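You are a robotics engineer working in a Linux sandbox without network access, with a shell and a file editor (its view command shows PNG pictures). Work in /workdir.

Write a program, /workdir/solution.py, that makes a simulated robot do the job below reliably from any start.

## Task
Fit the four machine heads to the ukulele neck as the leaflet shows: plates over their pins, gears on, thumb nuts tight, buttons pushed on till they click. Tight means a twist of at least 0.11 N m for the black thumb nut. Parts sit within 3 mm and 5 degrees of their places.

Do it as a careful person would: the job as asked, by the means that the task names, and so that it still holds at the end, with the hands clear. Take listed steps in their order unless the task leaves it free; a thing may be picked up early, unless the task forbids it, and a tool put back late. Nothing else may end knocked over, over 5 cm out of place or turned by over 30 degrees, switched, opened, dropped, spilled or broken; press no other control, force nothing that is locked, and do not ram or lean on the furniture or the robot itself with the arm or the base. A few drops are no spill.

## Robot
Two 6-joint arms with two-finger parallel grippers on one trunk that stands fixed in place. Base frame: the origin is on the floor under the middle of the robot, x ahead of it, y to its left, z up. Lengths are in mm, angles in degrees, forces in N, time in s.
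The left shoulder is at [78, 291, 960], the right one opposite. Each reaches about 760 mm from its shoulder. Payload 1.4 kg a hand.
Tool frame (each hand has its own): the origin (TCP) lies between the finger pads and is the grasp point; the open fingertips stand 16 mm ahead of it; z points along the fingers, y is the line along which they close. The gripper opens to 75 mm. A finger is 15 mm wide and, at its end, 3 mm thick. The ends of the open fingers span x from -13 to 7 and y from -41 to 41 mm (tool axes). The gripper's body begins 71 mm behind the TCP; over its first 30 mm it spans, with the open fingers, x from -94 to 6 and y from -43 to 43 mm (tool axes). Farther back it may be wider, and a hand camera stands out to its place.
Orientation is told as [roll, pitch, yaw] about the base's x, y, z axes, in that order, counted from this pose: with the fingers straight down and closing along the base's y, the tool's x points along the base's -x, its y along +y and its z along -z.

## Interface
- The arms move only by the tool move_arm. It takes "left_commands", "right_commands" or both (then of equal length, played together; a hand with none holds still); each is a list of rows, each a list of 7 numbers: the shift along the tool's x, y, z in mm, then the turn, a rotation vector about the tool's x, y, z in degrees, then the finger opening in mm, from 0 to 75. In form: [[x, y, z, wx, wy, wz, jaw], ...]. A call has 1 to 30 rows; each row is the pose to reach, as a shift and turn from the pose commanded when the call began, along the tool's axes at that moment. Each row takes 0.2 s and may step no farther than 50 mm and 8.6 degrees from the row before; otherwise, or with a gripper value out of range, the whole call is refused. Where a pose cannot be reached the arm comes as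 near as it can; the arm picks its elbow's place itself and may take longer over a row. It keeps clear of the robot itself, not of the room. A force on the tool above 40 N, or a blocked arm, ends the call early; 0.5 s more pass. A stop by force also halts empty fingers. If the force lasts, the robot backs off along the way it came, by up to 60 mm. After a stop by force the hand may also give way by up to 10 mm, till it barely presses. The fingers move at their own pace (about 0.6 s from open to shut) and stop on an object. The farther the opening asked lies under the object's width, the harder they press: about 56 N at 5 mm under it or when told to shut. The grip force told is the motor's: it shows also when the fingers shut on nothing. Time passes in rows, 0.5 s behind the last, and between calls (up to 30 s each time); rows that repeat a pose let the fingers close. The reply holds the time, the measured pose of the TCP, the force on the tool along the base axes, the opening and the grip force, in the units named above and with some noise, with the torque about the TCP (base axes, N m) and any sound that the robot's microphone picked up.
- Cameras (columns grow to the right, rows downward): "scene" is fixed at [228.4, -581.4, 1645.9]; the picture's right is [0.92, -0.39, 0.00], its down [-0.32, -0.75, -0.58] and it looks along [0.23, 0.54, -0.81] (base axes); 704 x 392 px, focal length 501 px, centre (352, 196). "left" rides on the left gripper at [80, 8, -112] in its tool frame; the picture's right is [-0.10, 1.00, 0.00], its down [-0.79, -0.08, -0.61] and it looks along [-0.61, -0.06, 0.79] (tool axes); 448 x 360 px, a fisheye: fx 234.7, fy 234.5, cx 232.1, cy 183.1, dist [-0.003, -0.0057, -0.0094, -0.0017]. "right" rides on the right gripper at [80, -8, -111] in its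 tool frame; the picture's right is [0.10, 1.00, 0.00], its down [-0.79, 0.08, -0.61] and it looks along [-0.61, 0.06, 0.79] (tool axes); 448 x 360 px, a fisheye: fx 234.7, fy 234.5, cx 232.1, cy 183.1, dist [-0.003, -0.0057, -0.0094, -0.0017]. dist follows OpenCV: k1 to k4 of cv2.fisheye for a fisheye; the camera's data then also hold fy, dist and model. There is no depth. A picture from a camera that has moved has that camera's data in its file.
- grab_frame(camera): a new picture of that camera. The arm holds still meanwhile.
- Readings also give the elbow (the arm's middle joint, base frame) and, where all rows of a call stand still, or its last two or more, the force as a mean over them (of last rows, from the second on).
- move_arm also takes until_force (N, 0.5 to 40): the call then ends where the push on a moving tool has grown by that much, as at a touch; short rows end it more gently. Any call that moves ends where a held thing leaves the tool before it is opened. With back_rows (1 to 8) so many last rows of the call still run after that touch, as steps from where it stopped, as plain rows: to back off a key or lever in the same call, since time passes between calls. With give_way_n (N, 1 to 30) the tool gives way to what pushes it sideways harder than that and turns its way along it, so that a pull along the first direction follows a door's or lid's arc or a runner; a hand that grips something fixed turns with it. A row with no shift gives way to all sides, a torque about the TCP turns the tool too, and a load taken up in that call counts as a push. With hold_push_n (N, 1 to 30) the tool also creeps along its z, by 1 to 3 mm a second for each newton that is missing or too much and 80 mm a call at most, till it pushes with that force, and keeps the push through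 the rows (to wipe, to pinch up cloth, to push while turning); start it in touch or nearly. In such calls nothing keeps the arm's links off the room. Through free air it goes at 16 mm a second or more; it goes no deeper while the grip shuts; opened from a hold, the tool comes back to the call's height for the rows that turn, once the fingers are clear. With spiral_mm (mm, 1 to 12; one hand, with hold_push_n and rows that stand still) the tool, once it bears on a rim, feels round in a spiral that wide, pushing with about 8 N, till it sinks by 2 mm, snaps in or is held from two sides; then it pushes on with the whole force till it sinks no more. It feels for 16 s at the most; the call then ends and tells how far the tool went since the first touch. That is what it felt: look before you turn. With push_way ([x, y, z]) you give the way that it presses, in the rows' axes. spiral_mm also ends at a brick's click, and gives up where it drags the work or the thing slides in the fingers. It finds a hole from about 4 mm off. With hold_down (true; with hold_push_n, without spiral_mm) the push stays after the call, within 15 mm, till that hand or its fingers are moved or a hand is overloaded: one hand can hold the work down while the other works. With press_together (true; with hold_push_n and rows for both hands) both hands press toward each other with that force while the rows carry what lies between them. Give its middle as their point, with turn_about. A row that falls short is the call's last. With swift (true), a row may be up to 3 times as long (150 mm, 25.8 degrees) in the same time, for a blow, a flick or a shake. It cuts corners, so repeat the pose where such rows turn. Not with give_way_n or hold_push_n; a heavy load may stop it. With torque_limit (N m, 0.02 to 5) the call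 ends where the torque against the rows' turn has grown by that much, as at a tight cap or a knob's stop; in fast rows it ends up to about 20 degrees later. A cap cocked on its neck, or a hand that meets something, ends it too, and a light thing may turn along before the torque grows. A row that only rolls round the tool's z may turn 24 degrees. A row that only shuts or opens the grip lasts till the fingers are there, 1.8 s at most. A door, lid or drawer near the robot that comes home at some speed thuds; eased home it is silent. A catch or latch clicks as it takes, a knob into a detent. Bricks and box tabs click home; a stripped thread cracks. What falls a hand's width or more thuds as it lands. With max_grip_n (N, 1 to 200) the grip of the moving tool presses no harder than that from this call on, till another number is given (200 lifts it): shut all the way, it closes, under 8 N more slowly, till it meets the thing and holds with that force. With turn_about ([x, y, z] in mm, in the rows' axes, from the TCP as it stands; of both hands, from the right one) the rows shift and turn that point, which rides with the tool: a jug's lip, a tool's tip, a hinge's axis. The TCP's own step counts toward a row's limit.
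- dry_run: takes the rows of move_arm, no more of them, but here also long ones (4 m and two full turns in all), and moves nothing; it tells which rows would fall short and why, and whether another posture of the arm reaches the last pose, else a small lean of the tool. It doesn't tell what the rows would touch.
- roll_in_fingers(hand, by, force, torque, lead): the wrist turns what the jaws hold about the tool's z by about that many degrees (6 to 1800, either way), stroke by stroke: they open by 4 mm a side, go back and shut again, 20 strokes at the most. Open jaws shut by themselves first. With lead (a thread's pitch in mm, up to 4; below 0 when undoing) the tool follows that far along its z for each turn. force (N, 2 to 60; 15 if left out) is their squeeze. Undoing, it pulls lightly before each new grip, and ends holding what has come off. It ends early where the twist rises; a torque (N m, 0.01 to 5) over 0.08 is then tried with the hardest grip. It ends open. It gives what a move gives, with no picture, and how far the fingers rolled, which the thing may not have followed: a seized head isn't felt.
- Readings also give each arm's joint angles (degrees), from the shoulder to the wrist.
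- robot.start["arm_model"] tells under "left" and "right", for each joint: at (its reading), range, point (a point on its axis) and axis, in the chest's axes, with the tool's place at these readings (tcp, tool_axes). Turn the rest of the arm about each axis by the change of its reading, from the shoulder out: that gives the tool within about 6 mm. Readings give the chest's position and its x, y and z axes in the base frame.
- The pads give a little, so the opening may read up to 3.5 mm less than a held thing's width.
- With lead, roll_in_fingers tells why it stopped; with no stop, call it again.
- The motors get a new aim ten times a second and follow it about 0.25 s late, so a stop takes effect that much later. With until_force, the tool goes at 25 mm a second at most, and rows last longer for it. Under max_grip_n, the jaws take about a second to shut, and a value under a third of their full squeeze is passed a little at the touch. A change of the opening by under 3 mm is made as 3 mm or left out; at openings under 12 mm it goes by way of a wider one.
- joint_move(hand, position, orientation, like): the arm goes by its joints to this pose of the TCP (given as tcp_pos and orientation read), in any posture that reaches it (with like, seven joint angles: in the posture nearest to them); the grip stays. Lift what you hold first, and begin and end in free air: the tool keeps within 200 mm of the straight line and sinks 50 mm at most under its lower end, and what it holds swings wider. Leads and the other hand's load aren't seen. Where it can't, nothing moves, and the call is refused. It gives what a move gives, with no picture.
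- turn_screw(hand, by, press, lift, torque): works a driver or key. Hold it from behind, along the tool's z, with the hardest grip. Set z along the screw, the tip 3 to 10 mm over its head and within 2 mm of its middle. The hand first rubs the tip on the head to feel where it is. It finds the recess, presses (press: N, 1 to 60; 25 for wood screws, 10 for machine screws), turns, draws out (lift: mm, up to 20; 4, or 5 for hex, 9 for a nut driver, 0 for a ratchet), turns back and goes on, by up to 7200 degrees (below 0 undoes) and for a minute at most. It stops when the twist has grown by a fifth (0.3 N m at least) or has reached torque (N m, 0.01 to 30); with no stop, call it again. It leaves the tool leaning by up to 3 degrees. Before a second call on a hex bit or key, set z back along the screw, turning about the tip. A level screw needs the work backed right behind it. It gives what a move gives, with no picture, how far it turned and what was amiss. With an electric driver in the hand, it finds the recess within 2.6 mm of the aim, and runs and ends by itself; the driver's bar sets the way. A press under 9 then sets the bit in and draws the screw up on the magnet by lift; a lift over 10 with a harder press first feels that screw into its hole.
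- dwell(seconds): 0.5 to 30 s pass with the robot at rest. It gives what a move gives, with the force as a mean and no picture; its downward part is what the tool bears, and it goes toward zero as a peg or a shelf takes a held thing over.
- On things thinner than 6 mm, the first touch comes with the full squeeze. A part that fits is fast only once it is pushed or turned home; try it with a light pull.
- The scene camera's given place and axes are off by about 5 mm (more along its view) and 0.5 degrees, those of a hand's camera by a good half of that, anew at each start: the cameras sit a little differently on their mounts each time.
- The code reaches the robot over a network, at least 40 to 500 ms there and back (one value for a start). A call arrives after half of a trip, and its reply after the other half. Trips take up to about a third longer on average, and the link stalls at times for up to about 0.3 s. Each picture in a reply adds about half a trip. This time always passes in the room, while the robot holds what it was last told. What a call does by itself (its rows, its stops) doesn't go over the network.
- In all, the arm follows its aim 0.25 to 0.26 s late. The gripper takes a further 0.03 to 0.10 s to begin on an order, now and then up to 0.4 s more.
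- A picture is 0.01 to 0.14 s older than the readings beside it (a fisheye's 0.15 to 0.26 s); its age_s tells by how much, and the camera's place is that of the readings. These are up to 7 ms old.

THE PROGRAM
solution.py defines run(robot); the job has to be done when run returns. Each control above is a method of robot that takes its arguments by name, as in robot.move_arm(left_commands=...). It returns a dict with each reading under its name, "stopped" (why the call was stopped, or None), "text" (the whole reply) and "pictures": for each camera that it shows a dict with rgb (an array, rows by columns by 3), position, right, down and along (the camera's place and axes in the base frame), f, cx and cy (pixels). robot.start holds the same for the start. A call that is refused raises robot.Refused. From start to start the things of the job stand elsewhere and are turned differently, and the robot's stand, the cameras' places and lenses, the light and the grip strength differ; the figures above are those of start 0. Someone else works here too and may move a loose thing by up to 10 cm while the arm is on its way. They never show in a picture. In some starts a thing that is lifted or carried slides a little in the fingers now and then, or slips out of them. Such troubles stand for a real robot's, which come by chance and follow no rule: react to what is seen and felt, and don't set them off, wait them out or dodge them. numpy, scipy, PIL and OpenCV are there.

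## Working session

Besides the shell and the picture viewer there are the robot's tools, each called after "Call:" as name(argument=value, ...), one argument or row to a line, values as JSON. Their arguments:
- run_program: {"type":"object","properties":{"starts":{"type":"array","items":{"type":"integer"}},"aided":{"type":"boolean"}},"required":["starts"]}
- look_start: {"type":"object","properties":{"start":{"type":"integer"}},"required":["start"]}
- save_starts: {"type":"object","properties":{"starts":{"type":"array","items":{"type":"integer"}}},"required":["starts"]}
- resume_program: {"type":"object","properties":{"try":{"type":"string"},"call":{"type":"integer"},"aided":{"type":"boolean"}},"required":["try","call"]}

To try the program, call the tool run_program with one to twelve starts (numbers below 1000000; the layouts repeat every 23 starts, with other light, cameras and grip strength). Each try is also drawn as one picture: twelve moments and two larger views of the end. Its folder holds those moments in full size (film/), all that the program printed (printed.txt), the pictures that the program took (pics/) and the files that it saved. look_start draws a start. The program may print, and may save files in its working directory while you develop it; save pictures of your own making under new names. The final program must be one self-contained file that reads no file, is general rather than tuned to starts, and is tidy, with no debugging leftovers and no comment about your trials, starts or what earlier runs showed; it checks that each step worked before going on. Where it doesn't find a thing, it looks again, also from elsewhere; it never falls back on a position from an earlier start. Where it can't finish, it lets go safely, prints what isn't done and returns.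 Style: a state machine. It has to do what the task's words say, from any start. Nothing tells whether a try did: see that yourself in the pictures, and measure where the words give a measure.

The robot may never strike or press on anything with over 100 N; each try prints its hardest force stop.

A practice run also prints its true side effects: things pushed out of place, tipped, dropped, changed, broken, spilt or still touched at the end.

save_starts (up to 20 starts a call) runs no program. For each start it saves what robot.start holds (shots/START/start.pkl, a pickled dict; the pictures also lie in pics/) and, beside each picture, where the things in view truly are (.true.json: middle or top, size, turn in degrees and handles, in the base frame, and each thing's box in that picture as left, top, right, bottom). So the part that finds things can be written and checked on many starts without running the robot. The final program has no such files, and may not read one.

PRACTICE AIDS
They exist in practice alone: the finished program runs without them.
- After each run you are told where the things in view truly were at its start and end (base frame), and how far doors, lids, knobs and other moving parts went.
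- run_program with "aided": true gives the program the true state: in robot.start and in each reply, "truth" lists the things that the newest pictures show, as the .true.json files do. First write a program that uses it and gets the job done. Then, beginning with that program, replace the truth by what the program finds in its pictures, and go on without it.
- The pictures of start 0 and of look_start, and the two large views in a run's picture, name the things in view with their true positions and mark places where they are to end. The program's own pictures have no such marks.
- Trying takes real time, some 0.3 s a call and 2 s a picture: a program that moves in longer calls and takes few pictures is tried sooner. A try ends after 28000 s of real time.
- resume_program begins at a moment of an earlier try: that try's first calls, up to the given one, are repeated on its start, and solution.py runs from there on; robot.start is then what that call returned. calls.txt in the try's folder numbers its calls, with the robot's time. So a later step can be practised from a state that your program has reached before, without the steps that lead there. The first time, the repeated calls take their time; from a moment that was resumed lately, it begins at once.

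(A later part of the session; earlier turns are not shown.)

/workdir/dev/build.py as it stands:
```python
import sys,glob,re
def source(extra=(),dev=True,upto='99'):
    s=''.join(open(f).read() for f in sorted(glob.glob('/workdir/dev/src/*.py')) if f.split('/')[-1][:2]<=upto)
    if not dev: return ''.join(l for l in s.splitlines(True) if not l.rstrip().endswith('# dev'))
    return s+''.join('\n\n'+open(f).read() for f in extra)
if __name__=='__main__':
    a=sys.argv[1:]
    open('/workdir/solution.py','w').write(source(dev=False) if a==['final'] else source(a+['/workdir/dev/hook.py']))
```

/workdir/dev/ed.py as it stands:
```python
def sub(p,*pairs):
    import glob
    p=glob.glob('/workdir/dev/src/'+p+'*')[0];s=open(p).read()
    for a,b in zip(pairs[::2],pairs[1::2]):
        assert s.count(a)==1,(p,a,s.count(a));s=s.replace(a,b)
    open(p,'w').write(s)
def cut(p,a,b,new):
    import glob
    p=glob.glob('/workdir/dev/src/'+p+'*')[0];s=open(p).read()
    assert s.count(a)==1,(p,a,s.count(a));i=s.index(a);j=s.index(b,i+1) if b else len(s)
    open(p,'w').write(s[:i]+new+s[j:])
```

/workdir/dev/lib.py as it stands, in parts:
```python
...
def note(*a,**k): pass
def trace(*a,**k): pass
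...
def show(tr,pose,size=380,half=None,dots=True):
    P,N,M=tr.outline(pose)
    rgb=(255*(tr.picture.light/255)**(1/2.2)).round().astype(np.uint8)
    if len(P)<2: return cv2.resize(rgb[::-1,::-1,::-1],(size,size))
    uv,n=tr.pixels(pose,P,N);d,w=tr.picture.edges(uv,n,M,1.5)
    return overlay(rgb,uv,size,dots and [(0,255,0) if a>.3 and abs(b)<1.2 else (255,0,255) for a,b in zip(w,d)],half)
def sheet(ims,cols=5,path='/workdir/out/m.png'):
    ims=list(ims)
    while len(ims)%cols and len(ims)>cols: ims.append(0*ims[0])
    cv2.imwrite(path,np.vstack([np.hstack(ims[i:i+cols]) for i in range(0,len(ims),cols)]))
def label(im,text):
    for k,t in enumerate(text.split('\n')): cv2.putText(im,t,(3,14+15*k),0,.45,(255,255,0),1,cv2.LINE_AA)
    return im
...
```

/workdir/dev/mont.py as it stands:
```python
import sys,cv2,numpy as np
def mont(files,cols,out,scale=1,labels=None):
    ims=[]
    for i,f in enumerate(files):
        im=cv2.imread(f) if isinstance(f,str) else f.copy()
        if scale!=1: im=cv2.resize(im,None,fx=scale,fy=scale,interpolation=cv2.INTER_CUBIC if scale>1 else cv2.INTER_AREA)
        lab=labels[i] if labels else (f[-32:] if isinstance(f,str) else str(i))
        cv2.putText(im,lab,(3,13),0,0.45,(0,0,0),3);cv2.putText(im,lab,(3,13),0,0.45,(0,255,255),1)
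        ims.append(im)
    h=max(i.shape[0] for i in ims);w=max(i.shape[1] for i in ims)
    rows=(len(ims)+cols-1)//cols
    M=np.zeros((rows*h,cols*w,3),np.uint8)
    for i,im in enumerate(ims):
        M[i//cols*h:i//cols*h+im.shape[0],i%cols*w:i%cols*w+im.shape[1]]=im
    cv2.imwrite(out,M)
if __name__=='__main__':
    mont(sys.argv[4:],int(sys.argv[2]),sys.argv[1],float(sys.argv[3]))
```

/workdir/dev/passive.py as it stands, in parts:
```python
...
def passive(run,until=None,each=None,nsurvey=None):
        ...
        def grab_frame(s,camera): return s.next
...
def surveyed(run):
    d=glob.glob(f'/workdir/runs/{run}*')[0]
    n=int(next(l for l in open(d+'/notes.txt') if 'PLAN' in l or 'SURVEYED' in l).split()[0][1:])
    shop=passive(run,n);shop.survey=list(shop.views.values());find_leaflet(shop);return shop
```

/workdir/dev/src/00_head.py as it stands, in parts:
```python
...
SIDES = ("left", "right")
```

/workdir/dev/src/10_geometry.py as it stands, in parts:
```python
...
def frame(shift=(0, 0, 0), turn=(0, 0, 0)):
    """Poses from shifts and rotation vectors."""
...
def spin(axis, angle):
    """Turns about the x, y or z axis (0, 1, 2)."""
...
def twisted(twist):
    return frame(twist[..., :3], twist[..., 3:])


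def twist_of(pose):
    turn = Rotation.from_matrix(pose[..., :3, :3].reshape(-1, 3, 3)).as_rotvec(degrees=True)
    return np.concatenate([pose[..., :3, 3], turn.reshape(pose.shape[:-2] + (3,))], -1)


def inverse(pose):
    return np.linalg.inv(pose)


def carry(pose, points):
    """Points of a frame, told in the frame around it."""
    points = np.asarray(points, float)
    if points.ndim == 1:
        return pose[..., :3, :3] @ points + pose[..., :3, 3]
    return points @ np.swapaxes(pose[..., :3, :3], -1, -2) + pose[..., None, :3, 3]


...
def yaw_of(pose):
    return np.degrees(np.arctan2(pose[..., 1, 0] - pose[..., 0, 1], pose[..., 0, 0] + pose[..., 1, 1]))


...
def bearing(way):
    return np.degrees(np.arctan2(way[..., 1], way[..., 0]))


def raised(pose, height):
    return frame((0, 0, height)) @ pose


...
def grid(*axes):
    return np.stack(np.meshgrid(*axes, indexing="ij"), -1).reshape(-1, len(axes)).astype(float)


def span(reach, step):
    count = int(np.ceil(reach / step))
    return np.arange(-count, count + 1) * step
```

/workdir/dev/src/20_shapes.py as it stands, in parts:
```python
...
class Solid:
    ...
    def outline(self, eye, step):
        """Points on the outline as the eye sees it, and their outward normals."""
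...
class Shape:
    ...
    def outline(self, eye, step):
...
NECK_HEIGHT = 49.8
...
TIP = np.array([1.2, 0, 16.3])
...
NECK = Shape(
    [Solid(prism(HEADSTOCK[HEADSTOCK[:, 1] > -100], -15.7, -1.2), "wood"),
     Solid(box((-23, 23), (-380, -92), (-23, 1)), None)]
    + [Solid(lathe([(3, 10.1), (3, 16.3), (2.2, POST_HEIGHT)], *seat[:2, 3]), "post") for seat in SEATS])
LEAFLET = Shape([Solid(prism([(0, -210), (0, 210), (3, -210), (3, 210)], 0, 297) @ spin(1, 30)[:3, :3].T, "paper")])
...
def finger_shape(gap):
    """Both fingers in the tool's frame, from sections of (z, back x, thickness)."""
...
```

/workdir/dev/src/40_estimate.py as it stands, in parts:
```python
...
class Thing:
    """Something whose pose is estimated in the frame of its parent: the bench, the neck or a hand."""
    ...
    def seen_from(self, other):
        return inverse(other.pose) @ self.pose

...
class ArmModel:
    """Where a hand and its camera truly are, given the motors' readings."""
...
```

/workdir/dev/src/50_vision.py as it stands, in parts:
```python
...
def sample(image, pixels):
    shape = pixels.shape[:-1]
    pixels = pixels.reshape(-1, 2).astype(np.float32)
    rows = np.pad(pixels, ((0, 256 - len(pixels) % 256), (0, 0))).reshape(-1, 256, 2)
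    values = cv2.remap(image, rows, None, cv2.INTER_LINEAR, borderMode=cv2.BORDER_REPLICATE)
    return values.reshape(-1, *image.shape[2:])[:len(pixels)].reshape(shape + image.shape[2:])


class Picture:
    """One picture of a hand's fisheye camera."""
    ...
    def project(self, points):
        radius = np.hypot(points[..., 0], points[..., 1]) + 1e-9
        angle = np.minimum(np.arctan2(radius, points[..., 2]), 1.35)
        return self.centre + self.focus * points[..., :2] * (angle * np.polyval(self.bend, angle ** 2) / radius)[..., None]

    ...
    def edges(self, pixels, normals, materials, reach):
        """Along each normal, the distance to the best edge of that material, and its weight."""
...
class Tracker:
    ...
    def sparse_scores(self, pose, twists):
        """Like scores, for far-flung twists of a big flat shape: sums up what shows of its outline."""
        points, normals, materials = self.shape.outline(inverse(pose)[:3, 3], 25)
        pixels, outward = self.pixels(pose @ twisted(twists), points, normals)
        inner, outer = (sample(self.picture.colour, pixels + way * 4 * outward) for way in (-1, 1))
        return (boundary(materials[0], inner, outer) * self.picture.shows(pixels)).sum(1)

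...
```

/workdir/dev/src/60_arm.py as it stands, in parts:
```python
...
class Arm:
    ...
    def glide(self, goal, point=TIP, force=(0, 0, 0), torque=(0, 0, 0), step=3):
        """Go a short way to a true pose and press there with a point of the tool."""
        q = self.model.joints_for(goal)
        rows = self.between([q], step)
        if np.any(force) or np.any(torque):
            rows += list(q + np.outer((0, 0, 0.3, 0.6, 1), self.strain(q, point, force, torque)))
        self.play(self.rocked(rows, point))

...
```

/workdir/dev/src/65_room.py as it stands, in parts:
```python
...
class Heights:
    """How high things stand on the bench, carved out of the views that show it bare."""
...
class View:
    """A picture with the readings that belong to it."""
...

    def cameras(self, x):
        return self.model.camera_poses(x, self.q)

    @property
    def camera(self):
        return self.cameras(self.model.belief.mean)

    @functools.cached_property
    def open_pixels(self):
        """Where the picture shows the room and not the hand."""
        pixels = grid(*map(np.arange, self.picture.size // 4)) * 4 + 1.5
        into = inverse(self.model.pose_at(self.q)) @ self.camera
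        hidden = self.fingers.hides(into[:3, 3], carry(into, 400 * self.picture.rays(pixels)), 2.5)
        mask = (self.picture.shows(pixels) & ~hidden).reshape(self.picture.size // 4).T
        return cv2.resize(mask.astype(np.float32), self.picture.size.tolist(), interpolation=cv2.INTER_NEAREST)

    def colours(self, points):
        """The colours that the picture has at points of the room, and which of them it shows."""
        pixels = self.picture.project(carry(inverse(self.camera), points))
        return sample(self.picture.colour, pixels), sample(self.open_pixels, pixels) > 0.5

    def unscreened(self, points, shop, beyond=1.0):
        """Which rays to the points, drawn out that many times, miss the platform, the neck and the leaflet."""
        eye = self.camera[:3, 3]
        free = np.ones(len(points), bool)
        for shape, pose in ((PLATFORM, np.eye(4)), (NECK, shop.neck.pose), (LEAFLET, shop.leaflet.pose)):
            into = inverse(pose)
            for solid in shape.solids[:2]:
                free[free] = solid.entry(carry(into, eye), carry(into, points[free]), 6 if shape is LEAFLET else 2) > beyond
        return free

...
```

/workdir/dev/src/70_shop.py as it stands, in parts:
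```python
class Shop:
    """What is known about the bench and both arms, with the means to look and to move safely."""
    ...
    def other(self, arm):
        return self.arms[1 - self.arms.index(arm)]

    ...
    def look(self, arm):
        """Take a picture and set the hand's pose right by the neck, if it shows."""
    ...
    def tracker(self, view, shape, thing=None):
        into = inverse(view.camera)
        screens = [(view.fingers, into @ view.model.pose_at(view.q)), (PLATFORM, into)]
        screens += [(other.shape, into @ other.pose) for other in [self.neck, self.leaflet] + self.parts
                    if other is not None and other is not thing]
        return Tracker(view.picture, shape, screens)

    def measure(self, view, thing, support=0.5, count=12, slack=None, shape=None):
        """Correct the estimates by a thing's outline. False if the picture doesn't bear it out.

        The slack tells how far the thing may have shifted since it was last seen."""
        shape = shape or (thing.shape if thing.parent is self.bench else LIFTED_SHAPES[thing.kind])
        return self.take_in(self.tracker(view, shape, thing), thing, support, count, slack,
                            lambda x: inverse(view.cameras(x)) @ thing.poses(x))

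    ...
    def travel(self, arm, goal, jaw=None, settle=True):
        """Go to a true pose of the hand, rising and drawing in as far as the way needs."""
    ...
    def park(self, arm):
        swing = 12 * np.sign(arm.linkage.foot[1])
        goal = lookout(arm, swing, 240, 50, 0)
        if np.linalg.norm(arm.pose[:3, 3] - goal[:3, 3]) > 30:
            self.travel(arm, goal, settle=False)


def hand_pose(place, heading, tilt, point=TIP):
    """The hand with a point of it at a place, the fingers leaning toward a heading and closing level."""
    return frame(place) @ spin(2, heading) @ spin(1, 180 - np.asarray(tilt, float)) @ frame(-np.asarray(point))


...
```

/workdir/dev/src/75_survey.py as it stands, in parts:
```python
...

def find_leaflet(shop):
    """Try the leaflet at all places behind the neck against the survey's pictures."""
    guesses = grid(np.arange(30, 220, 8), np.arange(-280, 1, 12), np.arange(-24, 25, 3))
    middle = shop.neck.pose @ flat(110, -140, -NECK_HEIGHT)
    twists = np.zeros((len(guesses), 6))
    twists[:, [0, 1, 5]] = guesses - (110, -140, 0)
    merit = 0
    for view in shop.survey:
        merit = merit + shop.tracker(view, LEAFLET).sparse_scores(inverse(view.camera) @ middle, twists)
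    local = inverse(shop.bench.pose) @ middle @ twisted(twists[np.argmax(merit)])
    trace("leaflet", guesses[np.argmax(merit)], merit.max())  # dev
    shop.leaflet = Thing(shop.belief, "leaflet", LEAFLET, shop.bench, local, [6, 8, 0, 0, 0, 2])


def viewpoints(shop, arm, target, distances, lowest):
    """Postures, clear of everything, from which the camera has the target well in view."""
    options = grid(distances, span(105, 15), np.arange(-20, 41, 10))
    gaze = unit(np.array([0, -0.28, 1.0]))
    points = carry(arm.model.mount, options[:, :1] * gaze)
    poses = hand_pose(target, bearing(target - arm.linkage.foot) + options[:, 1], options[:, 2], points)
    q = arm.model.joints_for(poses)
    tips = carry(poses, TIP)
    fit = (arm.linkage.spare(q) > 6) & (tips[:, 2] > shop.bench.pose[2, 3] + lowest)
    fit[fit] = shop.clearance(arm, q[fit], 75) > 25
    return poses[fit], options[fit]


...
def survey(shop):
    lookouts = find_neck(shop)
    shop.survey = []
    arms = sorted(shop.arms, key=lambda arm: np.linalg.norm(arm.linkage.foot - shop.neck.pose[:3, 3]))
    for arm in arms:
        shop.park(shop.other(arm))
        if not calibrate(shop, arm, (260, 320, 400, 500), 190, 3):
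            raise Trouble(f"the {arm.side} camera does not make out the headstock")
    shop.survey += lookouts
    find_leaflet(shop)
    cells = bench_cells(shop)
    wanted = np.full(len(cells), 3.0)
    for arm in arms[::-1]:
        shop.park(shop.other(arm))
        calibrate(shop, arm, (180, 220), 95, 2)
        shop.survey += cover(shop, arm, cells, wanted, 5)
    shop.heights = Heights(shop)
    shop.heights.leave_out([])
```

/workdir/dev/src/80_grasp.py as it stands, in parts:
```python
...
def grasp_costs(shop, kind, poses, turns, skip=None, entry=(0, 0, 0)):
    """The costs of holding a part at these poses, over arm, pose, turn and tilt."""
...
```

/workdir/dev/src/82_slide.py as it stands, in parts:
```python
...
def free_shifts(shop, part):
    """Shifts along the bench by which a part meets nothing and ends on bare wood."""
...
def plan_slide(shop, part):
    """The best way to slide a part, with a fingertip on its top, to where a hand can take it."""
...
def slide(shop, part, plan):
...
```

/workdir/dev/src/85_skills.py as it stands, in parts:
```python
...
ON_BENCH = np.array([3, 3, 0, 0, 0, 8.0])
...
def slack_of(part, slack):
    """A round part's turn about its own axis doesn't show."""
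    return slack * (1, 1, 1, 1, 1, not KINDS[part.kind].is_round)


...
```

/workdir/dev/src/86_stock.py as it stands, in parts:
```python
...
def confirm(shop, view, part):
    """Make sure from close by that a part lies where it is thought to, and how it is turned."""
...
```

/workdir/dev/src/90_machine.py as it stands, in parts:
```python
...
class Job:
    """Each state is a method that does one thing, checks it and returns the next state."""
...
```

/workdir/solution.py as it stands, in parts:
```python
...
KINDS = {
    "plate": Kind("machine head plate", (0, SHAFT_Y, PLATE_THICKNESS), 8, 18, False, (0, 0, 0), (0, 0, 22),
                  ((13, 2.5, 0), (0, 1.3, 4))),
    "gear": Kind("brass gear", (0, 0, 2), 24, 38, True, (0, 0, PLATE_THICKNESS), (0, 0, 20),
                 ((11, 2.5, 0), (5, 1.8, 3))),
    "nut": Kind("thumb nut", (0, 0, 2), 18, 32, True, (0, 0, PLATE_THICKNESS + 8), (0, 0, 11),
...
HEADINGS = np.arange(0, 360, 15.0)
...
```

```bash
cd /workdir && cat > dev/t4.py <<'EOF'
from passive import *
import sys
ims=[]
for run in sys.argv[1:]:
    shop=surveyed(run);c=[]
    for n,v in shop.views.items():
        tr=shop.tracker(v,LEAFLET,shop.leaflet);pose=inverse(v.camera)@shop.leaflet.pose
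        c.append((len(tr.outline(pose)[0]),n,tr,pose))
    for k,n,tr,pose in sorted(c,key=lambda a:-a[0])[:5:2]: ims.append(label(show(tr,pose,470),f'{run} {n}'))
sheet(ims,3,f'/workdir/out/m{len(sys.argv[1])%2}{sys.argv[1][-1]}.png')
EOF
python3 dev/t4.py 025_start3 & python3 dev/t4.py 023_start18 021_start14; wait; python3 -c "
import cv2,numpy as np
cv2.imwrite('out/m.png',np.vstack([cv2.imread('out/m03.png'),cv2.imread('out/m18.png')]))"
```

```text
(no output)
```

View /workdir/out/m.png

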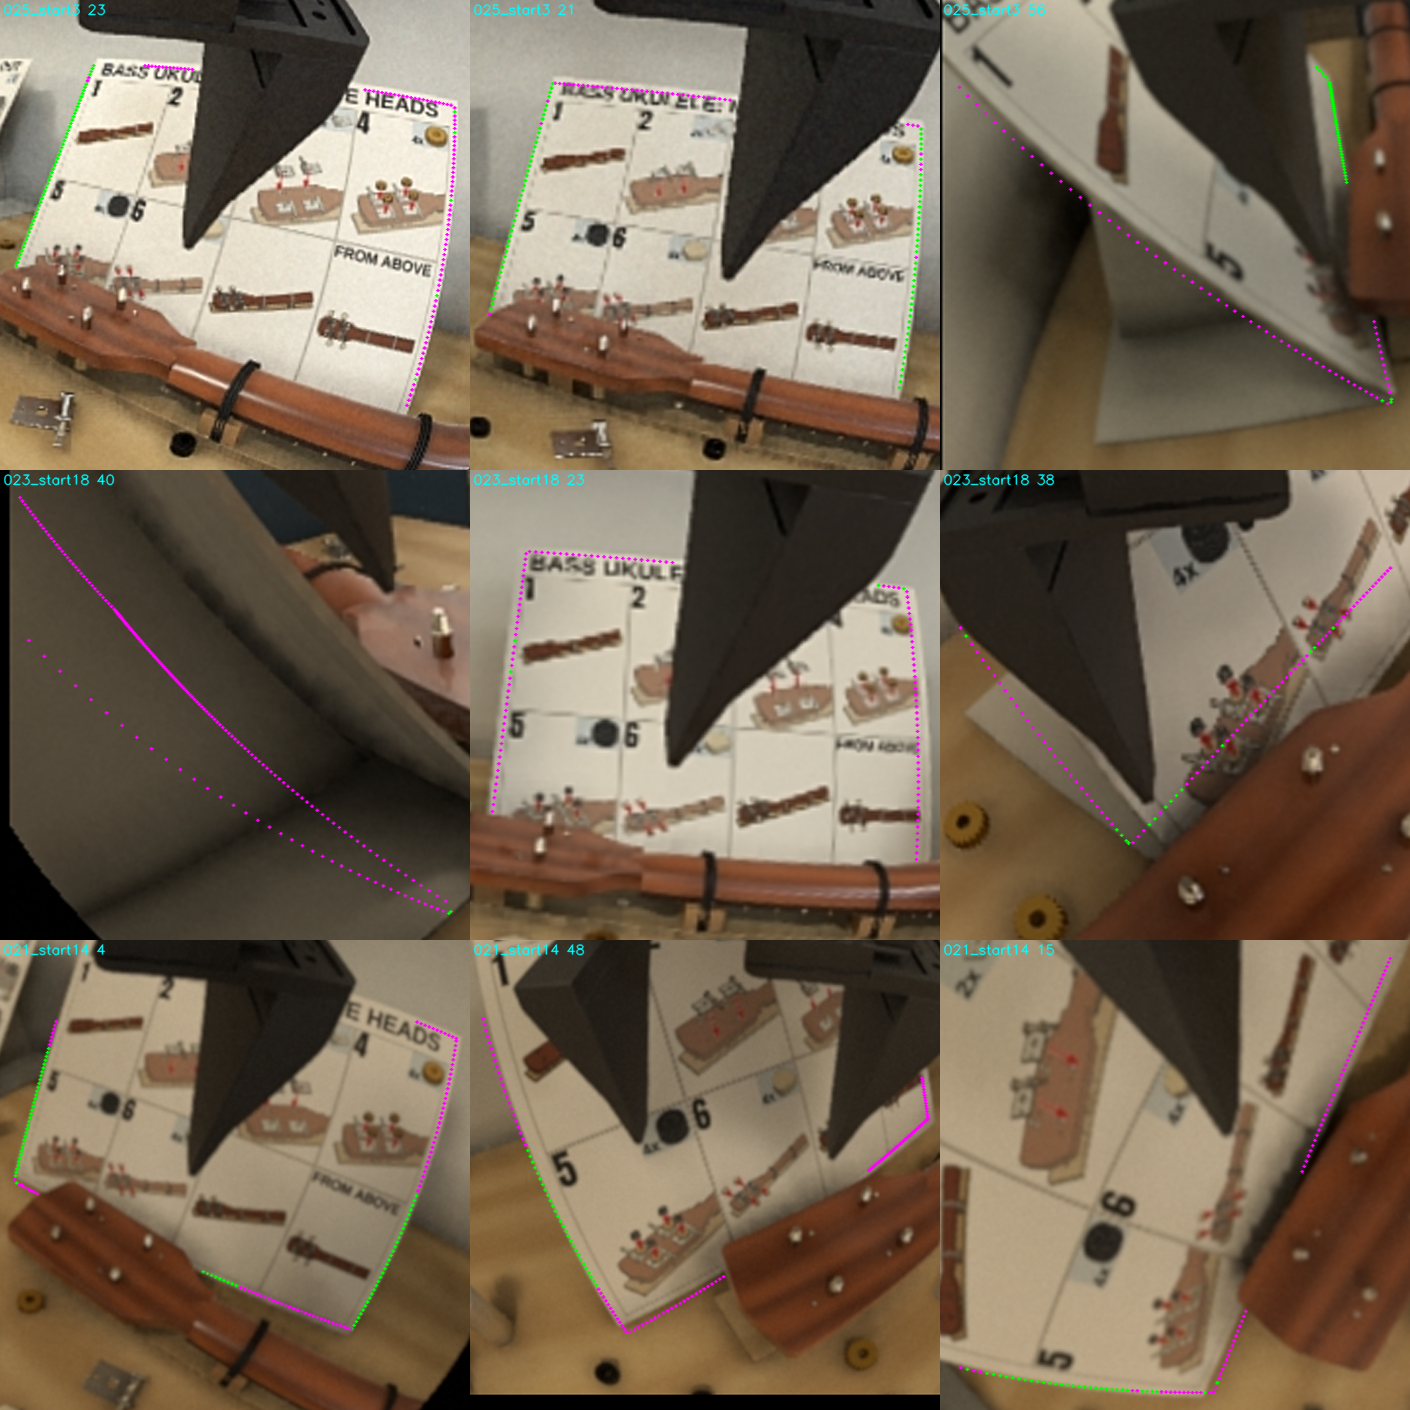

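```bash
cd /workdir && cat > dev/cachev.py <<'EOF'
"cache the survey's views with their cameras: early (before the leaflet is known) and at the end"
from passive import *
import sys
for run in sys.argv[1:]:
    d=glob.glob(f'/workdir/runs/{run}*')[0];L=int(run.split('start')[1])%23
    lines=open(d+'/notes.txt').read().splitlines()
    n0=int(next(l for l in lines if '] leaflet' in l).split()[0][1:]);n1=int(next(l for l in lines if 'SURVEYED' in l).split()[0][1:])
    start,log=pickle.load(open(d+'/log.pkl','rb'))
    files=sorted((f for f in glob.glob(d+'/pics/*.png') if '/000_' not in f),key=lambda f:int(f.split('/')[-1].split('_')[0]))
    out={}
    def snap(shop): return dict(arms={(a.side,n):shop.belief.mean[shop.belief.blocks[a.side,n]].copy() for a in shop.arms for n in ArmModel.DOUBTS},bench=shop.bench.pose,neck=shop.neck.pose,count=len(shop.views))
    def each(shop,n,v):
        v.gap=v.arm.gap;v.n=n
        if n<=n0 and shop.neck: out['early']=snap(shop)
    shop=passive(run,n1,each);out['late']=snap(shop);out['start']=start
    out['views']=[dict(side=v.arm.side,q=v.q,gap=v.gap,file=f,colour=v.picture.bench_colour,data=log[v.n-1][2]['pictures'][v.arm.side],n=v.n) for v,f in zip(shop.views.values(),files)]
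    pickle.dump(out,open(f'/workdir/out/shops/v{L}.pkl','wb'))
EOF
cat >> dev/lib.py <<'EOF'
def load_views(layout,when='late'):
    s=pickle.load(open(f'/workdir/out/shops/v{layout}.pkl','rb'));w=s[when]
    class R: start=s['start']
    shop=Shop(R())
    for k,v in w['arms'].items(): shop.belief.mean[shop.belief.blocks[k]]=v
    shop.bench=Thing(shop.belief,'bench',None,None,w['bench'],np.zeros(6))
    shop.neck=Thing(shop.belief,'neck',NECK,shop.bench,inverse(w['bench'])@w['neck'],np.zeros(6))
    for c in s['views'][:w['count']]:
        arm=shop.arms[SIDES.index(c['side'])];v=View(Picture(dict(c['data'],rgb=cv2.imread(c['file'])[...,::-1].copy()),c['colour']),arm)
        v.q=c['q'];v.fingers=finger_shape(round(c['gap'],1));v.n=c['n'];shop.survey.append(v)
    return shop
EOF
python3 dev/cachev.py 021_start0 021_start5 021_start14 021_start16 023_start1 023_start2 023_start4 025_start3 025_start7 025_start10 024_start19 & python3 dev/cachev.py 023_start6 023_start8 023_start9 023_start11 023_start12 023_start13 023_start15 023_start17 023_start18 024_start20 024_start21 024_start22; wait; ls out/shops/v* | wc -l
```

```text
23
```

```bash
cd /workdir && python3 - <<'EOF'
import sys;sys.path.insert(0,'dev')
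from ed import *
cut('75','def find_leaflet(shop):','def viewpoints','''def find_leaflet(shop):
    """Find the plane behind the neck in which all views agree on the leaflet's print, then its edges."""
    def poses(options):
        return shop.neck.pose @ frame(np.c_[options[:, :2], np.full(len(options), -NECK_HEIGHT)]) @ spin(2, options[:, 2])

    def agreement(pose):
        marks = np.array([view.prints(carry(pose, sheet)) for view in shop.survey])
        return (marks.sum(0) ** 2 - (marks ** 2).sum(0)).sum()

    sheet = carry(spin(1, 30), grid([0], span(220, 6), np.arange(50, 290, 6)))
    best = np.array([110.0, -110, 0])
    for reach, step in ((84, 7), (6, 1.5)):
        options = best + grid(span(reach, step), [0], span(reach / 4, step / 3))
        best = options[np.argmax([agreement(pose) for pose in poses(options)])]
    twists = np.outer(span(180, 3), np.eye(6)[1])
    middle = poses(best[None])[0]
    merit = sum(shop.tracker(view, LEAFLET, shop.leaflet).sparse_scores(inverse(view.camera) @ middle, twists) for view in shop.survey)
    local = inverse(shop.bench.pose) @ middle @ twisted(twists[np.argmax(merit)])
    shop.leaflet = Thing(shop.belief, "leaflet", LEAFLET, shop.bench, local, [2, 3, 0, 0, 0, 0.5])
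    trace("leaflet", twist_of(shop.leaflet.seen_from(shop.neck)), merit.max())  # dev


''')
sub('65','''    def unscreened(self''','''    @functools.cached_property
    def detail(self):
        """Small dark and light marks, and the way from the room into the camera."""
        bright = self.picture.colour[..., 2]
        marks = np.clip(cv2.GaussianBlur(bright, (0, 0), 1.2) - cv2.GaussianBlur(bright, (0, 0), 6), -0.2, 0.2)
        return marks * cv2.erode(self.open_pixels, np.ones((13, 13), np.uint8)), inverse(self.camera)

    def prints(self, points):
        marks, into = self.detail
        return sample(marks, self.picture.project(carry(into, points)))

    def unscreened(self''')
EOF
cat > dev/t4.py <<'EOF'
from lib import *
TR={2:(197,-89,-1),4:(199,-61,0),8:(173,-129,7),10:(169,-54,2),12:(196,-100,-3),13:(197,-54,0),21:(195,-79,0)}
for L in range(int(sys.argv[1]),23,2):
    out=[]
    for when in ('early','late'):
        shop=load_views(L,when);t=time.time();find_leaflet(shop);lf=shop.leaflet.seen_from(shop.neck)
        out.append(f'{lf[:2,3].round(1)} {yaw_of(lf):.1f}')
    print(L,*out,f'{time.time()-t:.0f}s',*(['truth in leaflet frame',carry(inverse(lf),(*TR[L][:2],0))[:2],TR[L][2]-round(yaw_of(shop.neck.pose))] if L in TR else []),flush=True)
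EOF
python3 dev/t4.py 0 > out/a.txt & python3 dev/t4.py 1; wait; cat out/a.txt
```

```text
1 [  75.6 -128. ] -2.8 [  77.8 -131. ] -3.3 3s
3 [ 48.6 -86.2] 7.0 [ 51.3 -86.2] 6.5 3s
5 [103.9 -74. ] 1.0 [106.4 -77. ] 1.0 3s
7 [ 62.  -74.1] 3.2 [ 62.1 -77.1] 3.3 3s
9 [101.8 -59. ] 1.3 [104.1 -62. ] 0.5 3s
11 [ 37.4 -37.2] 14.0 [ 78.3 -14. ] 1.3 3s
13 [100. -53.] 0.0 [101.5 -53. ] 0.0 3s truth in leaflet frame [95.5 -1. ] 0
15 [ 98.4 -83. ] 1.3 [101.3 -86. ] 0.5 3s
17 [  76.2 -125. ] -1.0 [  76.2 -125. ] -1.0 3s
19 [104.5 -56. ] 0.0 [103. -62.] 0.0 3s
21 [ 98.5 -74. ] 0.8 [101.5 -74. ] 0.0 3s truth in leaflet frame [93.5 -5. ] 0
0 [ 98.2 -56. ] 0.8 [102.6 -59. ] 0.5 3s
2 [101.7 -83. ] -0.5 [101.5 -89. ] -0.0 3s truth in leaflet frame [95.5 -0. ] 2
4 [102.6 -59. ] 0.5 [104.5 -59. ] -0.0 3s truth in leaflet frame [94.5 -2. ] 0
6 [101.3 -62. ] -1.5 [100.6 -68. ] -0.8 3s
8 [  79.6 -136.8] 6.5 [  78.9 -139.7] 7.5 3s truth in leaflet frame [94.68 -1.63] 8
10 [ 72.9 -59. ] 2.3 [ 75.2 -53. ] 1.3 3s truth in leaflet frame [93.78 -3.17] 2
12 [100.7 -92. ] -2.3 [102.1 -95. ] -2.3 3s truth in leaflet frame [94.01 -1.16] -3
14 [ 59.5 -35.5] 6.5 [ 56.2 -38.5] 7.0 3s
16 [ 82.1 -98.1] 6.5 [  81.3 -104. ] 7.0 3s
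18 [  52.8 -190.7] 5.2 [  50.6 -190.7] 4.7 3s
20 [  94.2 -125. ] -1.3 [  92.5 -122. ] -2.3 3s
22 [  50.9 -184.9] -2.3 [  50.3 -184.9] -2.8 3s
```

```bash
cd /workdir && python3 - <<'EOF'
import sys;sys.path.insert(0,'dev')
from ed import *
cut('75','    def agreement(pose):','    twists = np.outer','''    def best(options, count):
        marks = (np.array([view.prints(carry(pose, sheet)) for view in shop.survey]) for pose in poses(options))
        return options[np.argsort([(mark ** 2).sum() - (mark.sum(0) ** 2).sum() for mark in marks])[:count]]

    sheet = carry(spin(1, 30), grid([0], span(220, 6), np.arange(70, 290, 6)))
    coarse = best(grid(np.arange(25, 200, 6), [-110], span(22, 2)), 5)
    middle = poses(best(np.vstack([option + grid(span(4, 1.4), [0], span(1.2, 0.6)) for option in coarse]), 1))[0]
''')
sub('75','''    middle = poses(best[None])[0]
''','','''    shop.heights = Heights(shop)
''','''    find_leaflet(shop)
    shop.heights = Heights(shop)
''')
sub('65','''        """Small dark and light marks, and the way from the room into the camera."""
''','''        """The picture's small dark and light marks."""
''','''np.ones((13, 13), np.uint8)), inverse(self.camera)

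    def prints(self, points):
        marks, into = self.detail
        return sample(marks, self.picture.project(carry(into, points)))
''','''np.ones((13, 13), np.uint8))
''')
sub('75','''        marks = (np.array([view.prints(carry(pose, sheet)) for view in shop.survey]) for pose in poses(options))
''','''        marks = (np.array([sample(view.detail, view.picture.project(carry(into @ pose, sheet))) for view, into in views])
                 for pose in poses(options))
''','''    sheet = carry(''','''    views = [(view, inverse(view.camera)) for view in shop.survey]
    sheet = carry(''','.sparse_scores(inverse(view.camera) @ middle, twists) for view in shop.survey)','.sparse_scores(into @ middle, twists) for view, into in views)')
EOF
sed -i "s/for when in ('early','late')/for when in ('early',)/" dev/t4.py; python3 dev/t4.py 0 > out/a.txt & python3 dev/t4.py 1; wait; cat out/a.txt
cat > dev/x_exp.py <<'EOF'
def taking(shop,p): return grasp_costs(shop,p.kind,p.pose[None],HEADINGS if KINDS[p.kind].is_round else np.array([0.,180]),p).min()
def truth(shop,arm,name):
    r=shop.robot.grab_frame(camera=arm.side);t=r.get('truth') or []
    t=t if isinstance(t,list) else next(v for v in t.values() if isinstance(v,list))
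    return [(a['centre'],a['yaw'],a['tilt']) for a in t if name in a['name']]
def run(robot):
    job=Job(robot);job.survey();shop=job.shop
    shop.parts=[p for k in KINDS for p in sorted([p for p in shop.parts if p.kind==k and p.trust>.6],key=lambda p:-p.trust)[:4]]
    lf=shop.leaflet.seen_from(shop.neck)
    if lf[0,3]<65:
        place=carry(shop.leaflet.pose@spin(1,30),(0,0,100));way=shop.leaflet.pose[:3,0]
        arm=min(shop.arms,key=lambda a:np.linalg.norm(a.linkage.foot-place));shop.park(shop.other(arm))
        hand=hand_pose(place,bearing(way),38)
        shop.travel(arm,frame(-20*way+[0,0,15])@hand,0);shop.look(arm)
        for d in range(-10,46,5):
            arm.glide(frame(d*way)@hand)
            note('LEAF',d,(carry(arm.pose,TIP)-place)@way,carry(arm.pose,TIP)[2]-place[2],arm.force,arm.reply.get('heard'))
            if np.linalg.norm(arm.force)>12: break
        arm.glide(frame(-20*way+[0,0,15])@hand,step=8);shop.park(arm)
        note('LEAF truth',truth(shop,arm,'leaflet'))
    for part in shop.parts:
        if taking(shop,part)>14 and len(free_shifts(shop,part)):
            s=plan_slide(shop,part);note('SLIDE',part.kind,part.middle,s.cost,s.shift)
            if s.arm is None: continue
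            try:
                arm=s.arm;shop.park(shop.other(arm));shop.travel(arm,raised(s.hand,22),0)
                note('confirm',confirm(shop,shop.look(arm),part))
                slide(shop,part,s)
                note('after',shop.measure(shop.look(arm),part,slack=slack_of(part,3*ON_BENCH)),part.middle,taking(shop,part))
            except Trouble as t: note('TROUBLE',t)
    for arm in shop.arms: shop.park(arm)
EOF
python3 dev/build.py dev/x_exp.py
```

```text
1 [  73.6 -125. ] -3.2 2s
3 [ 46.2 -86.2] 6.6 2s
5 [ 92.  -89.1] 4.8 2s
7 [ 53.3 -80.2] 6.0 2s
9 [ 87.2 -74.2] 6.0 2s
11 [ 64.3 -23.3] 4.8 2s
13 [ 98.4 -53. ] 0.0 1s truth in leaflet frame [98.6 -1. ] 1
15 [  85.5 -101. ] 6.0 1s
17 [  74.1 -122. ] -1.4 2s
19 [103. -59.] 0.0 1s
21 [ 84.6 -89.1] 4.8 2s truth in leaflet frame [110.81   0.8 ] 0
0 [ 85.8 -68.1] 4.6 2s
2 [100.6 -83. ] -0.8 1s truth in leaflet frame [96.5  -4.65] 1
4 [ 91.1 -71.1] 4.0 1s truth in leaflet frame [108.36   2.54] 0
6 [101.4 -65. ] -2.0 2s
8 [  77.6 -136.9] 6.0 1s truth in leaflet frame [95.68 -2.16] 8
10 [ 63.  -68.2] 5.4 2s truth in leaflet frame [106.82   4.15] 2
12 [  86.7 -107. ] 2.0 2s truth in leaflet frame [109.48   3.18] -3
14 [ 59.2 -35.4] 6.0 1s
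16 [ 80.5 -98.1] 6.0 2s
18 [  51.3 -187.7] 4.8 1s
20 [  84. -128.] 1.2 2s
22 [  49.8 -184.9] -2.6 2s
```

Call:
run_program(
  starts=[3,20,21,14],
  aided=true,
)

```text
start 3: the program ran to its end; ended at 257 s after 76 calls; force stops 0; side effects: none; picture: runs/026_start3/film.png
truly, at the start (base frame, mm): machine head middle [406.0, -42.0, 746.0], turned -55.0 degrees; brass gear middle [400.0, 129.0, 744.0], turned 0.0 degrees; machine head middle [376.0, -141.0, 746.0], turned -90.0 degrees; brass gear middle [558.0, 210.0, 744.0], turned -89.0 degrees; machine head middle [384.0, -223.0, 746.0], turned -87.0 degrees; brass gear middle [390.0, 210.0, 744.0], turned -102.0 degrees; machine head middle [422.0, -307.0, 746.0], turned -124.0 degrees; brass gear middle [624.0, 241.0, 744.0], turned 13.0 degrees; black thumb nut middle [329.0, 214.0, 745.0], turned 167.0 degrees; tuning button middle [300.0, 161.0, 744.0], turned -77.0 degrees; black thumb nut middle [507.0, 192.0, 745.0], turned 100.0 degrees; tuning button middle [286.0, 101.0, 744.0], turned -103.0 degrees; black thumb nut middle [386.0, 39.0, 745.0], turned -121.0 degrees; tuning button middle [277.0, 16.0, 744.0], turned -83.0 degrees; black thumb nut middle [453.0, -133.0, 745.0], turned -9.0 degrees; tuning button middle [281.0, -68.0, 744.0], turned -82.0 degrees
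truly, at the end (base frame, mm): machine head middle [406.0, -42.0, 746.0], turned -55.0 degrees; brass gear middle [400.0, 129.0, 744.0], turned 0.0 degrees; machine head middle [376.0, -141.0, 746.0], turned -90.0 degrees; brass gear middle [558.0, 210.0, 744.0], turned -89.0 degrees; machine head middle [384.0, -223.0, 746.0], turned -87.0 degrees; brass gear middle [390.0, 210.0, 744.0], turned -102.0 degrees; machine head middle [422.0, -307.0, 746.0], turned -124.0 degrees; brass gear middle [624.0, 241.0, 744.0], turned 13.0 degrees; black thumb nut middle [329.0, 214.0, 745.0], turned 167.0 degrees; tuning button middle [300.0, 161.0, 744.0], turned -77.0 degrees; black thumb nut middle [507.0, 192.0, 745.0], turned 100.0 degrees; tuning button middle [286.0, 101.0, 744.0], turned -103.0 degrees; black thumb nut middle [386.0, 39.0, 745.0], turned -121.0 degrees; tuning button middle [277.0, 16.0, 744.0], turned -83.0 degrees; black thumb nut middle [453.0, -133.0, 745.0], turned -9.0 degrees; tuning button middle [281.0, -68.0, 744.0], turned -82.0 degrees
cpu 40

start 20: the program ran to its end; ended at 302 s after 87 calls; force stops 0; side effects: va shield1 tipped; va shield2 tipped; va shield2 was pushed out of place; va shield1 was pushed out of place; picture: runs/026_start20/film.png
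truly, at the start (base frame, mm): machine head middle [384.0, -126.0, 746.0], turned -86.0 degrees; brass gear middle [390.0, 188.0, 744.0], turned -108.0 degrees; machine head middle [478.0, -191.0, 746.0], turned -94.0 degrees; brass gear middle [758.0, 90.0, 744.0], turned -164.0 degrees; machine head middle [365.0, -240.0, 746.0], turned -86.0 degrees; brass gear middle [649.0, 90.0, 744.0], turned 59.0 degrees; machine head middle [398.0, -333.0, 746.0], turned -64.0 degrees; brass gear middle [605.0, 42.0, 744.0], turned -174.0 degrees; black thumb nut middle [561.0, 81.0, 745.0], turned -10.0 degrees; tuning button middle [494.0, 121.0, 744.0], turned -108.0 degrees; black thumb nut middle [326.0, 64.0, 745.0], turned -3.0 degrees; tuning button middle [484.0, 57.0, 744.0], turned -124.0 degrees; black thumb nut middle [413.0, -187.0, 745.0], turned -139.0 degrees; tuning button middle [422.0, 15.0, 744.0], turned -71.0 degrees; black thumb nut middle [775.0, 136.0, 745.0], turned 170.0 degrees; tuning button middle [483.0, -77.0, 744.0], turned -70.0 degrees
truly, at the end (base frame, mm): machine head middle [384.0, -126.0, 746.0], turned -86.0 degrees; brass gear middle [390.0, 188.0, 744.0], turned -108.0 degrees; machine head middle [478.0, -191.0, 746.0], turned -94.0 degrees; brass gear middle [694.0, 103.0, 744.0], turned -166.0 degrees; machine head middle [365.0, -240.0, 746.0], turned -86.0 degrees; brass gear middle [649.0, 90.0, 744.0], turned 59.0 degrees; machine head middle [398.0, -333.0, 746.0], turned -64.0 degrees; brass gear middle [605.0, 42.0, 744.0], turned -174.0 degrees; black thumb nut middle [561.0, 81.0, 745.0], turned -10.0 degrees; tuning button middle [494.0, 121.0, 744.0], turned -108.0 degrees; black thumb nut middle [326.0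, 64.0, 745.0], turned -3.0 degrees; tuning button middle [484.0, 57.0, 744.0], turned -124.0 degrees; black thumb nut middle [413.0, -187.0, 745.0], turned -139.0 degrees; tuning button middle [422.0, 15.0, 744.0], turned -71.0 degrees; black thumb nut middle [729.0, 158.0, 745.0], turned 168.0 degrees; tuning button middle [443.0, -85.0, 744.0], turned -71.0 degrees
cpu 51

start 21: the program ran to its end; ended at 214 s after 64 calls; force stops 0; side effects: none; picture: runs/026_start21/film.png
truly, at the start (base frame, mm): machine head middle [412.0, -129.0, 746.0], turned -84.0 degrees; machine head middle [436.0, -210.0, 746.0], turned -99.0 degrees; brass gear middle [551.0, 82.0, 744.0], turned 9.0 degrees; machine head middle [458.0, -282.0, 746.0], turned -101.0 degrees; brass gear middle [434.0, -1.0, 744.0], turned -155.0 degrees; machine head middle [421.0, -351.0, 746.0], turned -101.0 degrees; brass gear middle [326.0, -198.0, 744.0], turned 170.0 degrees; black thumb nut middle [495.0, -117.0, 745.0], turned 31.0 degrees; tuning button middle [456.0, 161.0, 744.0], turned -48.0 degrees; black thumb nut middle [498.0, -184.0, 745.0], turned 40.0 degrees; tuning button middle [446.0, -65.0, 744.0], turned -128.0 degrees; black thumb nut middle [651.0, 137.0, 745.0], turned -46.0 degrees; tuning button middle [387.0, -16.0, 744.0], turned -80.0 degrees; black thumb nut middle [433.0, 55.0, 745.0], turned -2.0 degrees; tuning button middle [335.0, -105.0, 744.0], turned -77.0 degrees; lamp jewel middle [402.0, 230.0, 751.0], turned -90.0 degrees
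truly, at the end (base frame, mm): machine head middle [412.0, -129.0, 746.0], turned -84.0 degrees; machine head middle [436.0, -210.0, 746.0], turned -99.0 degrees; brass gear middle [551.0, 82.0, 744.0], turned 9.0 degrees; machine head middle [458.0, -282.0, 746.0], turned -101.0 degrees; brass gear middle [434.0, -1.0, 744.0], turned -155.0 degrees; machine head middle [421.0, -351.0, 746.0], turned -101.0 degrees; brass gear middle [326.0, -198.0, 744.0], turned 170.0 degrees; black thumb nut middle [480.0, -119.0, 748.0], turned 99.0 degrees; tuning button middle [456.0, 161.0, 744.0], turned -48.0 degrees; black thumb nut middle [498.0, -184.0, 745.0], turned 40.0 degrees; tuning button middle [446.0, -65.0, 744.0], turned -128.0 degrees; black thumb nut middle [651.0, 137.0, 745.0], turned -46.0 degrees; tuning button middle [387.0, -16.0, 744.0], turned -80.0 degrees; black thumb nut middle [433.0, 55.0, 745.0], turned -2.0 degrees; tuning button middle [335.0, -105.0, 744.0], turned -77.0 degrees; fuse cap middle [402.0, 288.0, 749.0], turned -90.0 degrees
cpu 43

start 14: the program ran to its end; ended at 313 s after 93 calls; force stops 0; side effects: none; picture: runs/026_start14/film.png
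truly, at the start (base frame, mm): machine head middle [300.0, -339.0, 746.0], turned -124.0 degrees; brass gear middle [397.0, -275.0, 744.0], turned -161.0 degrees; machine head middle [218.0, -360.0, 746.0], turned -155.0 degrees; brass gear middle [521.0, -134.0, 744.0], turned -135.0 degrees; machine head middle [175.0, -438.0, 746.0], turned -135.0 degrees; brass gear middle [348.0, -117.0, 744.0], turned -73.0 degrees; machine head middle [111.0, -538.0, 746.0], turned -154.0 degrees; brass gear middle [196.0, -294.0, 744.0], turned -133.0 degrees; black thumb nut middle [567.0, -211.0, 745.0], turned 21.0 degrees; tuning button middle [421.0, -123.0, 744.0], turned -145.0 degrees; black thumb nut middle [450.0, -74.0, 745.0], turned 66.0 degrees; tuning button middle [420.0, -201.0, 744.0], turned -157.0 degrees; black thumb nut middle [498.0, -216.0, 745.0], turned 177.0 degrees; tuning button middle [365.0, -228.0, 744.0], turned -124.0 degrees; black thumb nut middle [472.0, 16.0, 745.0], turned -28.0 degrees; tuning button middle [277.0, -258.0, 744.0], turned -115.0 degrees
truly, at the end (base frame, mm): machine head middle [300.0, -339.0, 746.0], turned -124.0 degrees; brass gear middle [397.0, -275.0, 744.0], turned -161.0 degrees; machine head middle [259.0, -368.0, 746.0], turned -156.0 degrees; brass gear middle [521.0, -134.0, 744.0], turned -135.0 degrees; machine head middle [175.0, -438.0, 746.0], turned -135.0 degrees; brass gear middle [348.0, -117.0, 744.0], turned -73.0 degrees; machine head middle [111.0, -538.0, 746.0], turned -154.0 degrees; brass gear middle [249.0, -292.0, 744.0], turned -132.0 degrees; black thumb nut middle [567.0, -211.0, 745.0], turned 21.0 degrees; tuning button middle [421.0, -123.0, 744.0], turned -145.0 degrees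; black thumb nut middle [450.0, -74.0, 745.0], turned 66.0 degrees; tuning button middle [420.0, -201.0, 744.0], turned -157.0 degrees; black thumb nut middle [498.0, -216.0, 745.0], turned 177.0 degrees; tuning button middle [365.0, -228.0, 744.0], turned -124.0 degrees; black thumb nut middle [472.0, 16.0, 745.0], turned -28.0 degrees; tuning button middle [295.0, -241.0, 744.0], turned -113.0 degrees
cpu 46
```

```bash
cd /workdir && for s in 3 20 21 14; do echo == $s; grep "leaflet" runs/026_start$s/notes.txt | head -2;  awk '/SURVEYED/{f=1;next} f' runs/026_start$s/notes.txt | grep -v "see neck" | cut -c1-170; done
```

```text
== 3
[23 t=62] leaflet [ 46.24 -86.16 -49.8    0.    -0.     6.6 ] 151.3332
[58 t=169] leaflet [ 47.99 -89.14 -49.8    0.     0.     6.6 ] 252.88779
[62 t=215] LEAF -10 -9.52 2.2 [-0.8  0.5  0.2] None
[63 t=218] LEAF -5 -5.34 0.06 [-0.1 -0.1  0.4] None
[64 t=221] LEAF 0 -0.69 2.55 [-0.5  0.6  1.6] None
[65 t=224] LEAF 5 3.19 4.1 [-0.6 -0.4  0.7] None
[66 t=227] LEAF 10 8.66 4.97 [-1.   0.1  1.8] None
[67 t=230] LEAF 15 14.28 6.47 [-0.6 -2.   0.9] None
[68 t=233] LEAF 20 19.89 8.17 [-0.9 -0.2  1. ] None
[69 t=236] LEAF 25 24.74 9.75 [-2.2 -0.8  1.8] None
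[70 t=239] LEAF 30 31.28 8.98 [-0.8 -0.5  0.7] None
[71 t=242] LEAF 35 36.12 9.23 [-1.2  0.7  0.7] None
[72 t=245] LEAF 40 40.7 9.4 [1.2 0.7 2.1] None
[73 t=248] LEAF 45 44.76 9.7 [-2.4 -0.4  2. ] None
[76 t=256] LEAF truth []
== 20
[26 t=69] leaflet [  82.93 -130.99  -49.8    -0.     -0.      2.  ] 168.6702
[59 t=177] leaflet [  91.96 -121.97  -49.8     0.     -0.     -4.  ] 347.3726
[59 t=177] SLIDE gear [743.01  82.7  740.04] 16.35 [-67.61  18.12   0.  ]
[63 t=221]   see gear ok sup 0.59 n 51 sur 1.1 [ 4.31  3.1  -0.34  0.12 -0.02  0.21]
[63 t=221] confirm gear 0.63 0.42 0.0
[63 t=221] confirm True
[65 t=230] poke [-0.44  0.25  5.57] [ 0.4 -0.2  2.9]
[66 t=233] slid [-66.91  17.32  -0.  ] [-67.61  18.12   0.  ] [ 2.6 -1.1  4. ]
[69 t=238]   see gear ok sup 0.71 n 51 sur 0.8 [ 4.12 -2.74 -0.15  0.05 -0.1  -0.04]
[69 t=238] after True [681.58  98.39 739.59] 5.22
[69 t=238] SLIDE nut [760.94 125.72 740.59] 17.1 [-60.62  35.     0.  ]
[71 t=245]   see nut ok sup 1.00 n 42 sur 1.7 [ 2.9   6.4  -0.87  0.06  0.18  0.27]
[71 t=245] confirm nut 1.0 0.83 0.0
[71 t=245] confirm True
[73 t=254] poke [-0.46  0.38  7.9 ] [ 1.9 -0.9  2.8]
[74 t=257] slid [-66.64  35.66  -0.  ] [-60.62  35.     0.  ] [ 1.3 -0.1  2.7]
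[77 t=262]   see nut ok sup 0.98 n 42 sur 3.7 [ 19.71 -12.62   0.59  -0.09  -0.01  -0.1 ]
[77 t=262] after True [713.47 153.45 740.33] 6.46
[77 t=262] SLIDE button [469.18 -84.24 739.78] 12.52 [-48.3  -12.94   0.  ]
[80 t=278]   see button ok sup 0.97 n 32 sur 0.6 [-0.42  1.99  0.04  0.    0.01 -2.36]
[80 t=278] confirm button 0.97 0.8 -0.01
[80 t=278] confirm True
[82 t=287] poke [-2.06  1.68  6.36] [-0.1  0.8  3.2]
[83 t=290] slid [-46.14  -9.49  -0.  ] [-48.3  -12.94   0.  ] [ 1.7 -0.1  3.5]
[86 t=294]   see button ok sup 0.98 n 42 sur 1.0 [ 6.21  0.24 -0.09 -0.02 -0.02  0.08]
[86 t=294] after True [427.67 -90.52 742.78] 5.2
== 21
[22 t=54] leaflet [ 84.14 -83.09 -49.8   -0.     0.     4.8 ] 152.69417
[53 t=149] leaflet [ 98.05 -77.   -49.8   -0.     0.     0.6 ] 352.82373
[53 t=149] SLIDE nut [ 487.49 -117.57  743.15] 11.46 [-25.98 -15.     0.  ]
[57 t=192]   see nut ok sup 0.94 n 16 sur 0.8 [ 2.77  2.39 -0.03  0.01 -0.02  0.18]
[57 t=192] confirm nut 0.0 0.0 0.0
[57 t=192] confirm True
[59 t=200] poke [-3.07  2.04  7.11] [-0.3 -0.5  2.3]
[60 t=202] slid [-37.53  -8.67  -0.  ] [-25.98 -15.     0.  ] [-0.4  0.7  2.9]
[63 t=207]   see nut NO sup 0.40 n 43 sur 3.8 [23.49  4.72 -0.12  0.01 -0.02  0.16]
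[63 t=207] after False [ 451.31 -125.58  744.28] 8.59
== 14
[23 t=66] leaflet [ 57.4  -35.31 -49.8   -0.     0.     5.2 ] 160.31433
[51 t=155] leaflet [ 57.78 -38.25 -49.8   -0.     0.     4.8 ] 251.98466
[54 t=195] LEAF -10 -9.13 1.78 [-0.5  0.3  0.1] None
[55 t=198] LEAF -5 -5.43 1.3 [0.7 0.4 0.6] None
[56 t=201] LEAF 0 -2.09 1.71 [-1.1  1.2  1.2] None
[57 t=204] LEAF 5 2.04 3.14 [-1.8  1.5  0.7] None
[58 t=208] LEAF 10 9.23 5.01 [-2.2  1.   4. ] None
[59 t=210] LEAF 15 15.52 6.65 [-1.2  0.4  2. ] None
[60 t=214] LEAF 20 21.59 7.75 [-3.1  1.6  3.4] None
[61 t=216] LEAF 25 24.63 8.87 [-2.4  1.8  2.5] None
[62 t=220] LEAF 30 31.91 9.67 [-2.9  1.4  4.1] None
[63 t=223] LEAF 35 35.36 10.28 [-1.6  2.   4.9] None
[64 t=226] LEAF 40 40.58 9.9 [-3.1  3.   5.6] None
[65 t=229] LEAF 45 44.93 9.92 [-2.1  1.4  4.2] None
[68 t=236] LEAF truth []
[68 t=236] SLIDE plate [ 212.67 -358.68  746.76] 11.94 [ 48.3  -12.94   0.  ]
[70 t=244]   see plate ok sup 0.76 n 139 sur 0.7 [-0.86  0.79  0.42 -0.11  0.2  -0.28]
[70 t=244] confirm plate 0.0 0.0 67.13
[70 t=244] confirm True
[72 t=252] poke [1.19 6.55 2.52] [0.2 0.3 4.6]
[73 t=255] slid [ 42.64 -11.08   0.  ] [ 48.3  -12.94   0.  ] [-2.1  0.5  4.2]
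[76 t=260]   see plate ok sup 0.82 n 135 sur 0.7 [-2.58 -2.34  0.    0.12 -0.03 -0.35]
[76 t=260] after True [ 252.98 -367.92  747.46] 4.3
[76 t=260] SLIDE plate [ 167.61 -435.21  747.46] inf None
[76 t=260] SLIDE gear [ 191.18 -294.59  745.31] 11.39 [50.  0.  0.]
[78 t=269]   see gear NO sup 0.29 n 38 sur 0.7 [ 2.14  1.66 -0.05  0.04 -0.1   0.01]
[78 t=269] confirm False
[80 t=278] poke [0.73 0.16 7.94] [0.2 0.8 3.9]
[81 t=281] slid [54.67  1.04 -0.  ] [50.  0.  0.] [-1.9 -0.1  1.7]
[84 t=285]   see gear NO sup 0.23 n 39 sur 0.2 [-0.3   0.93  0.03  0.    0.    0.02]
[84 t=285] after False [ 245.85 -293.55  745.31] 2.7
[84 t=285] SLIDE button [ 274.62 -258.97  745.76] 8.6 [21.21 21.21  0.  ]
[86 t=293]   see button ok sup 1.00 n 43 sur 0.5 [ 0.96  0.99 -0.02  0.03  0.01 -2.07]
[86 t=293] confirm button 1.0 0.76 0.34
[86 t=293] confirm True
[88 t=302] poke [0.96 0.92 9.27] [-0.5 -0.8  4.7]
[89 t=304] slid [19.51 18.5   0.  ] [21.21 21.21  0.  ] [-1.2 -1.5  3.2]
[92 t=308]   see button ok sup 1.00 n 43 sur 0.4 [-0.72 -2.14  0.    0.03  0.01  1.04]
[92 t=308] after True [ 293.52 -241.67  745.44] 3.14
```

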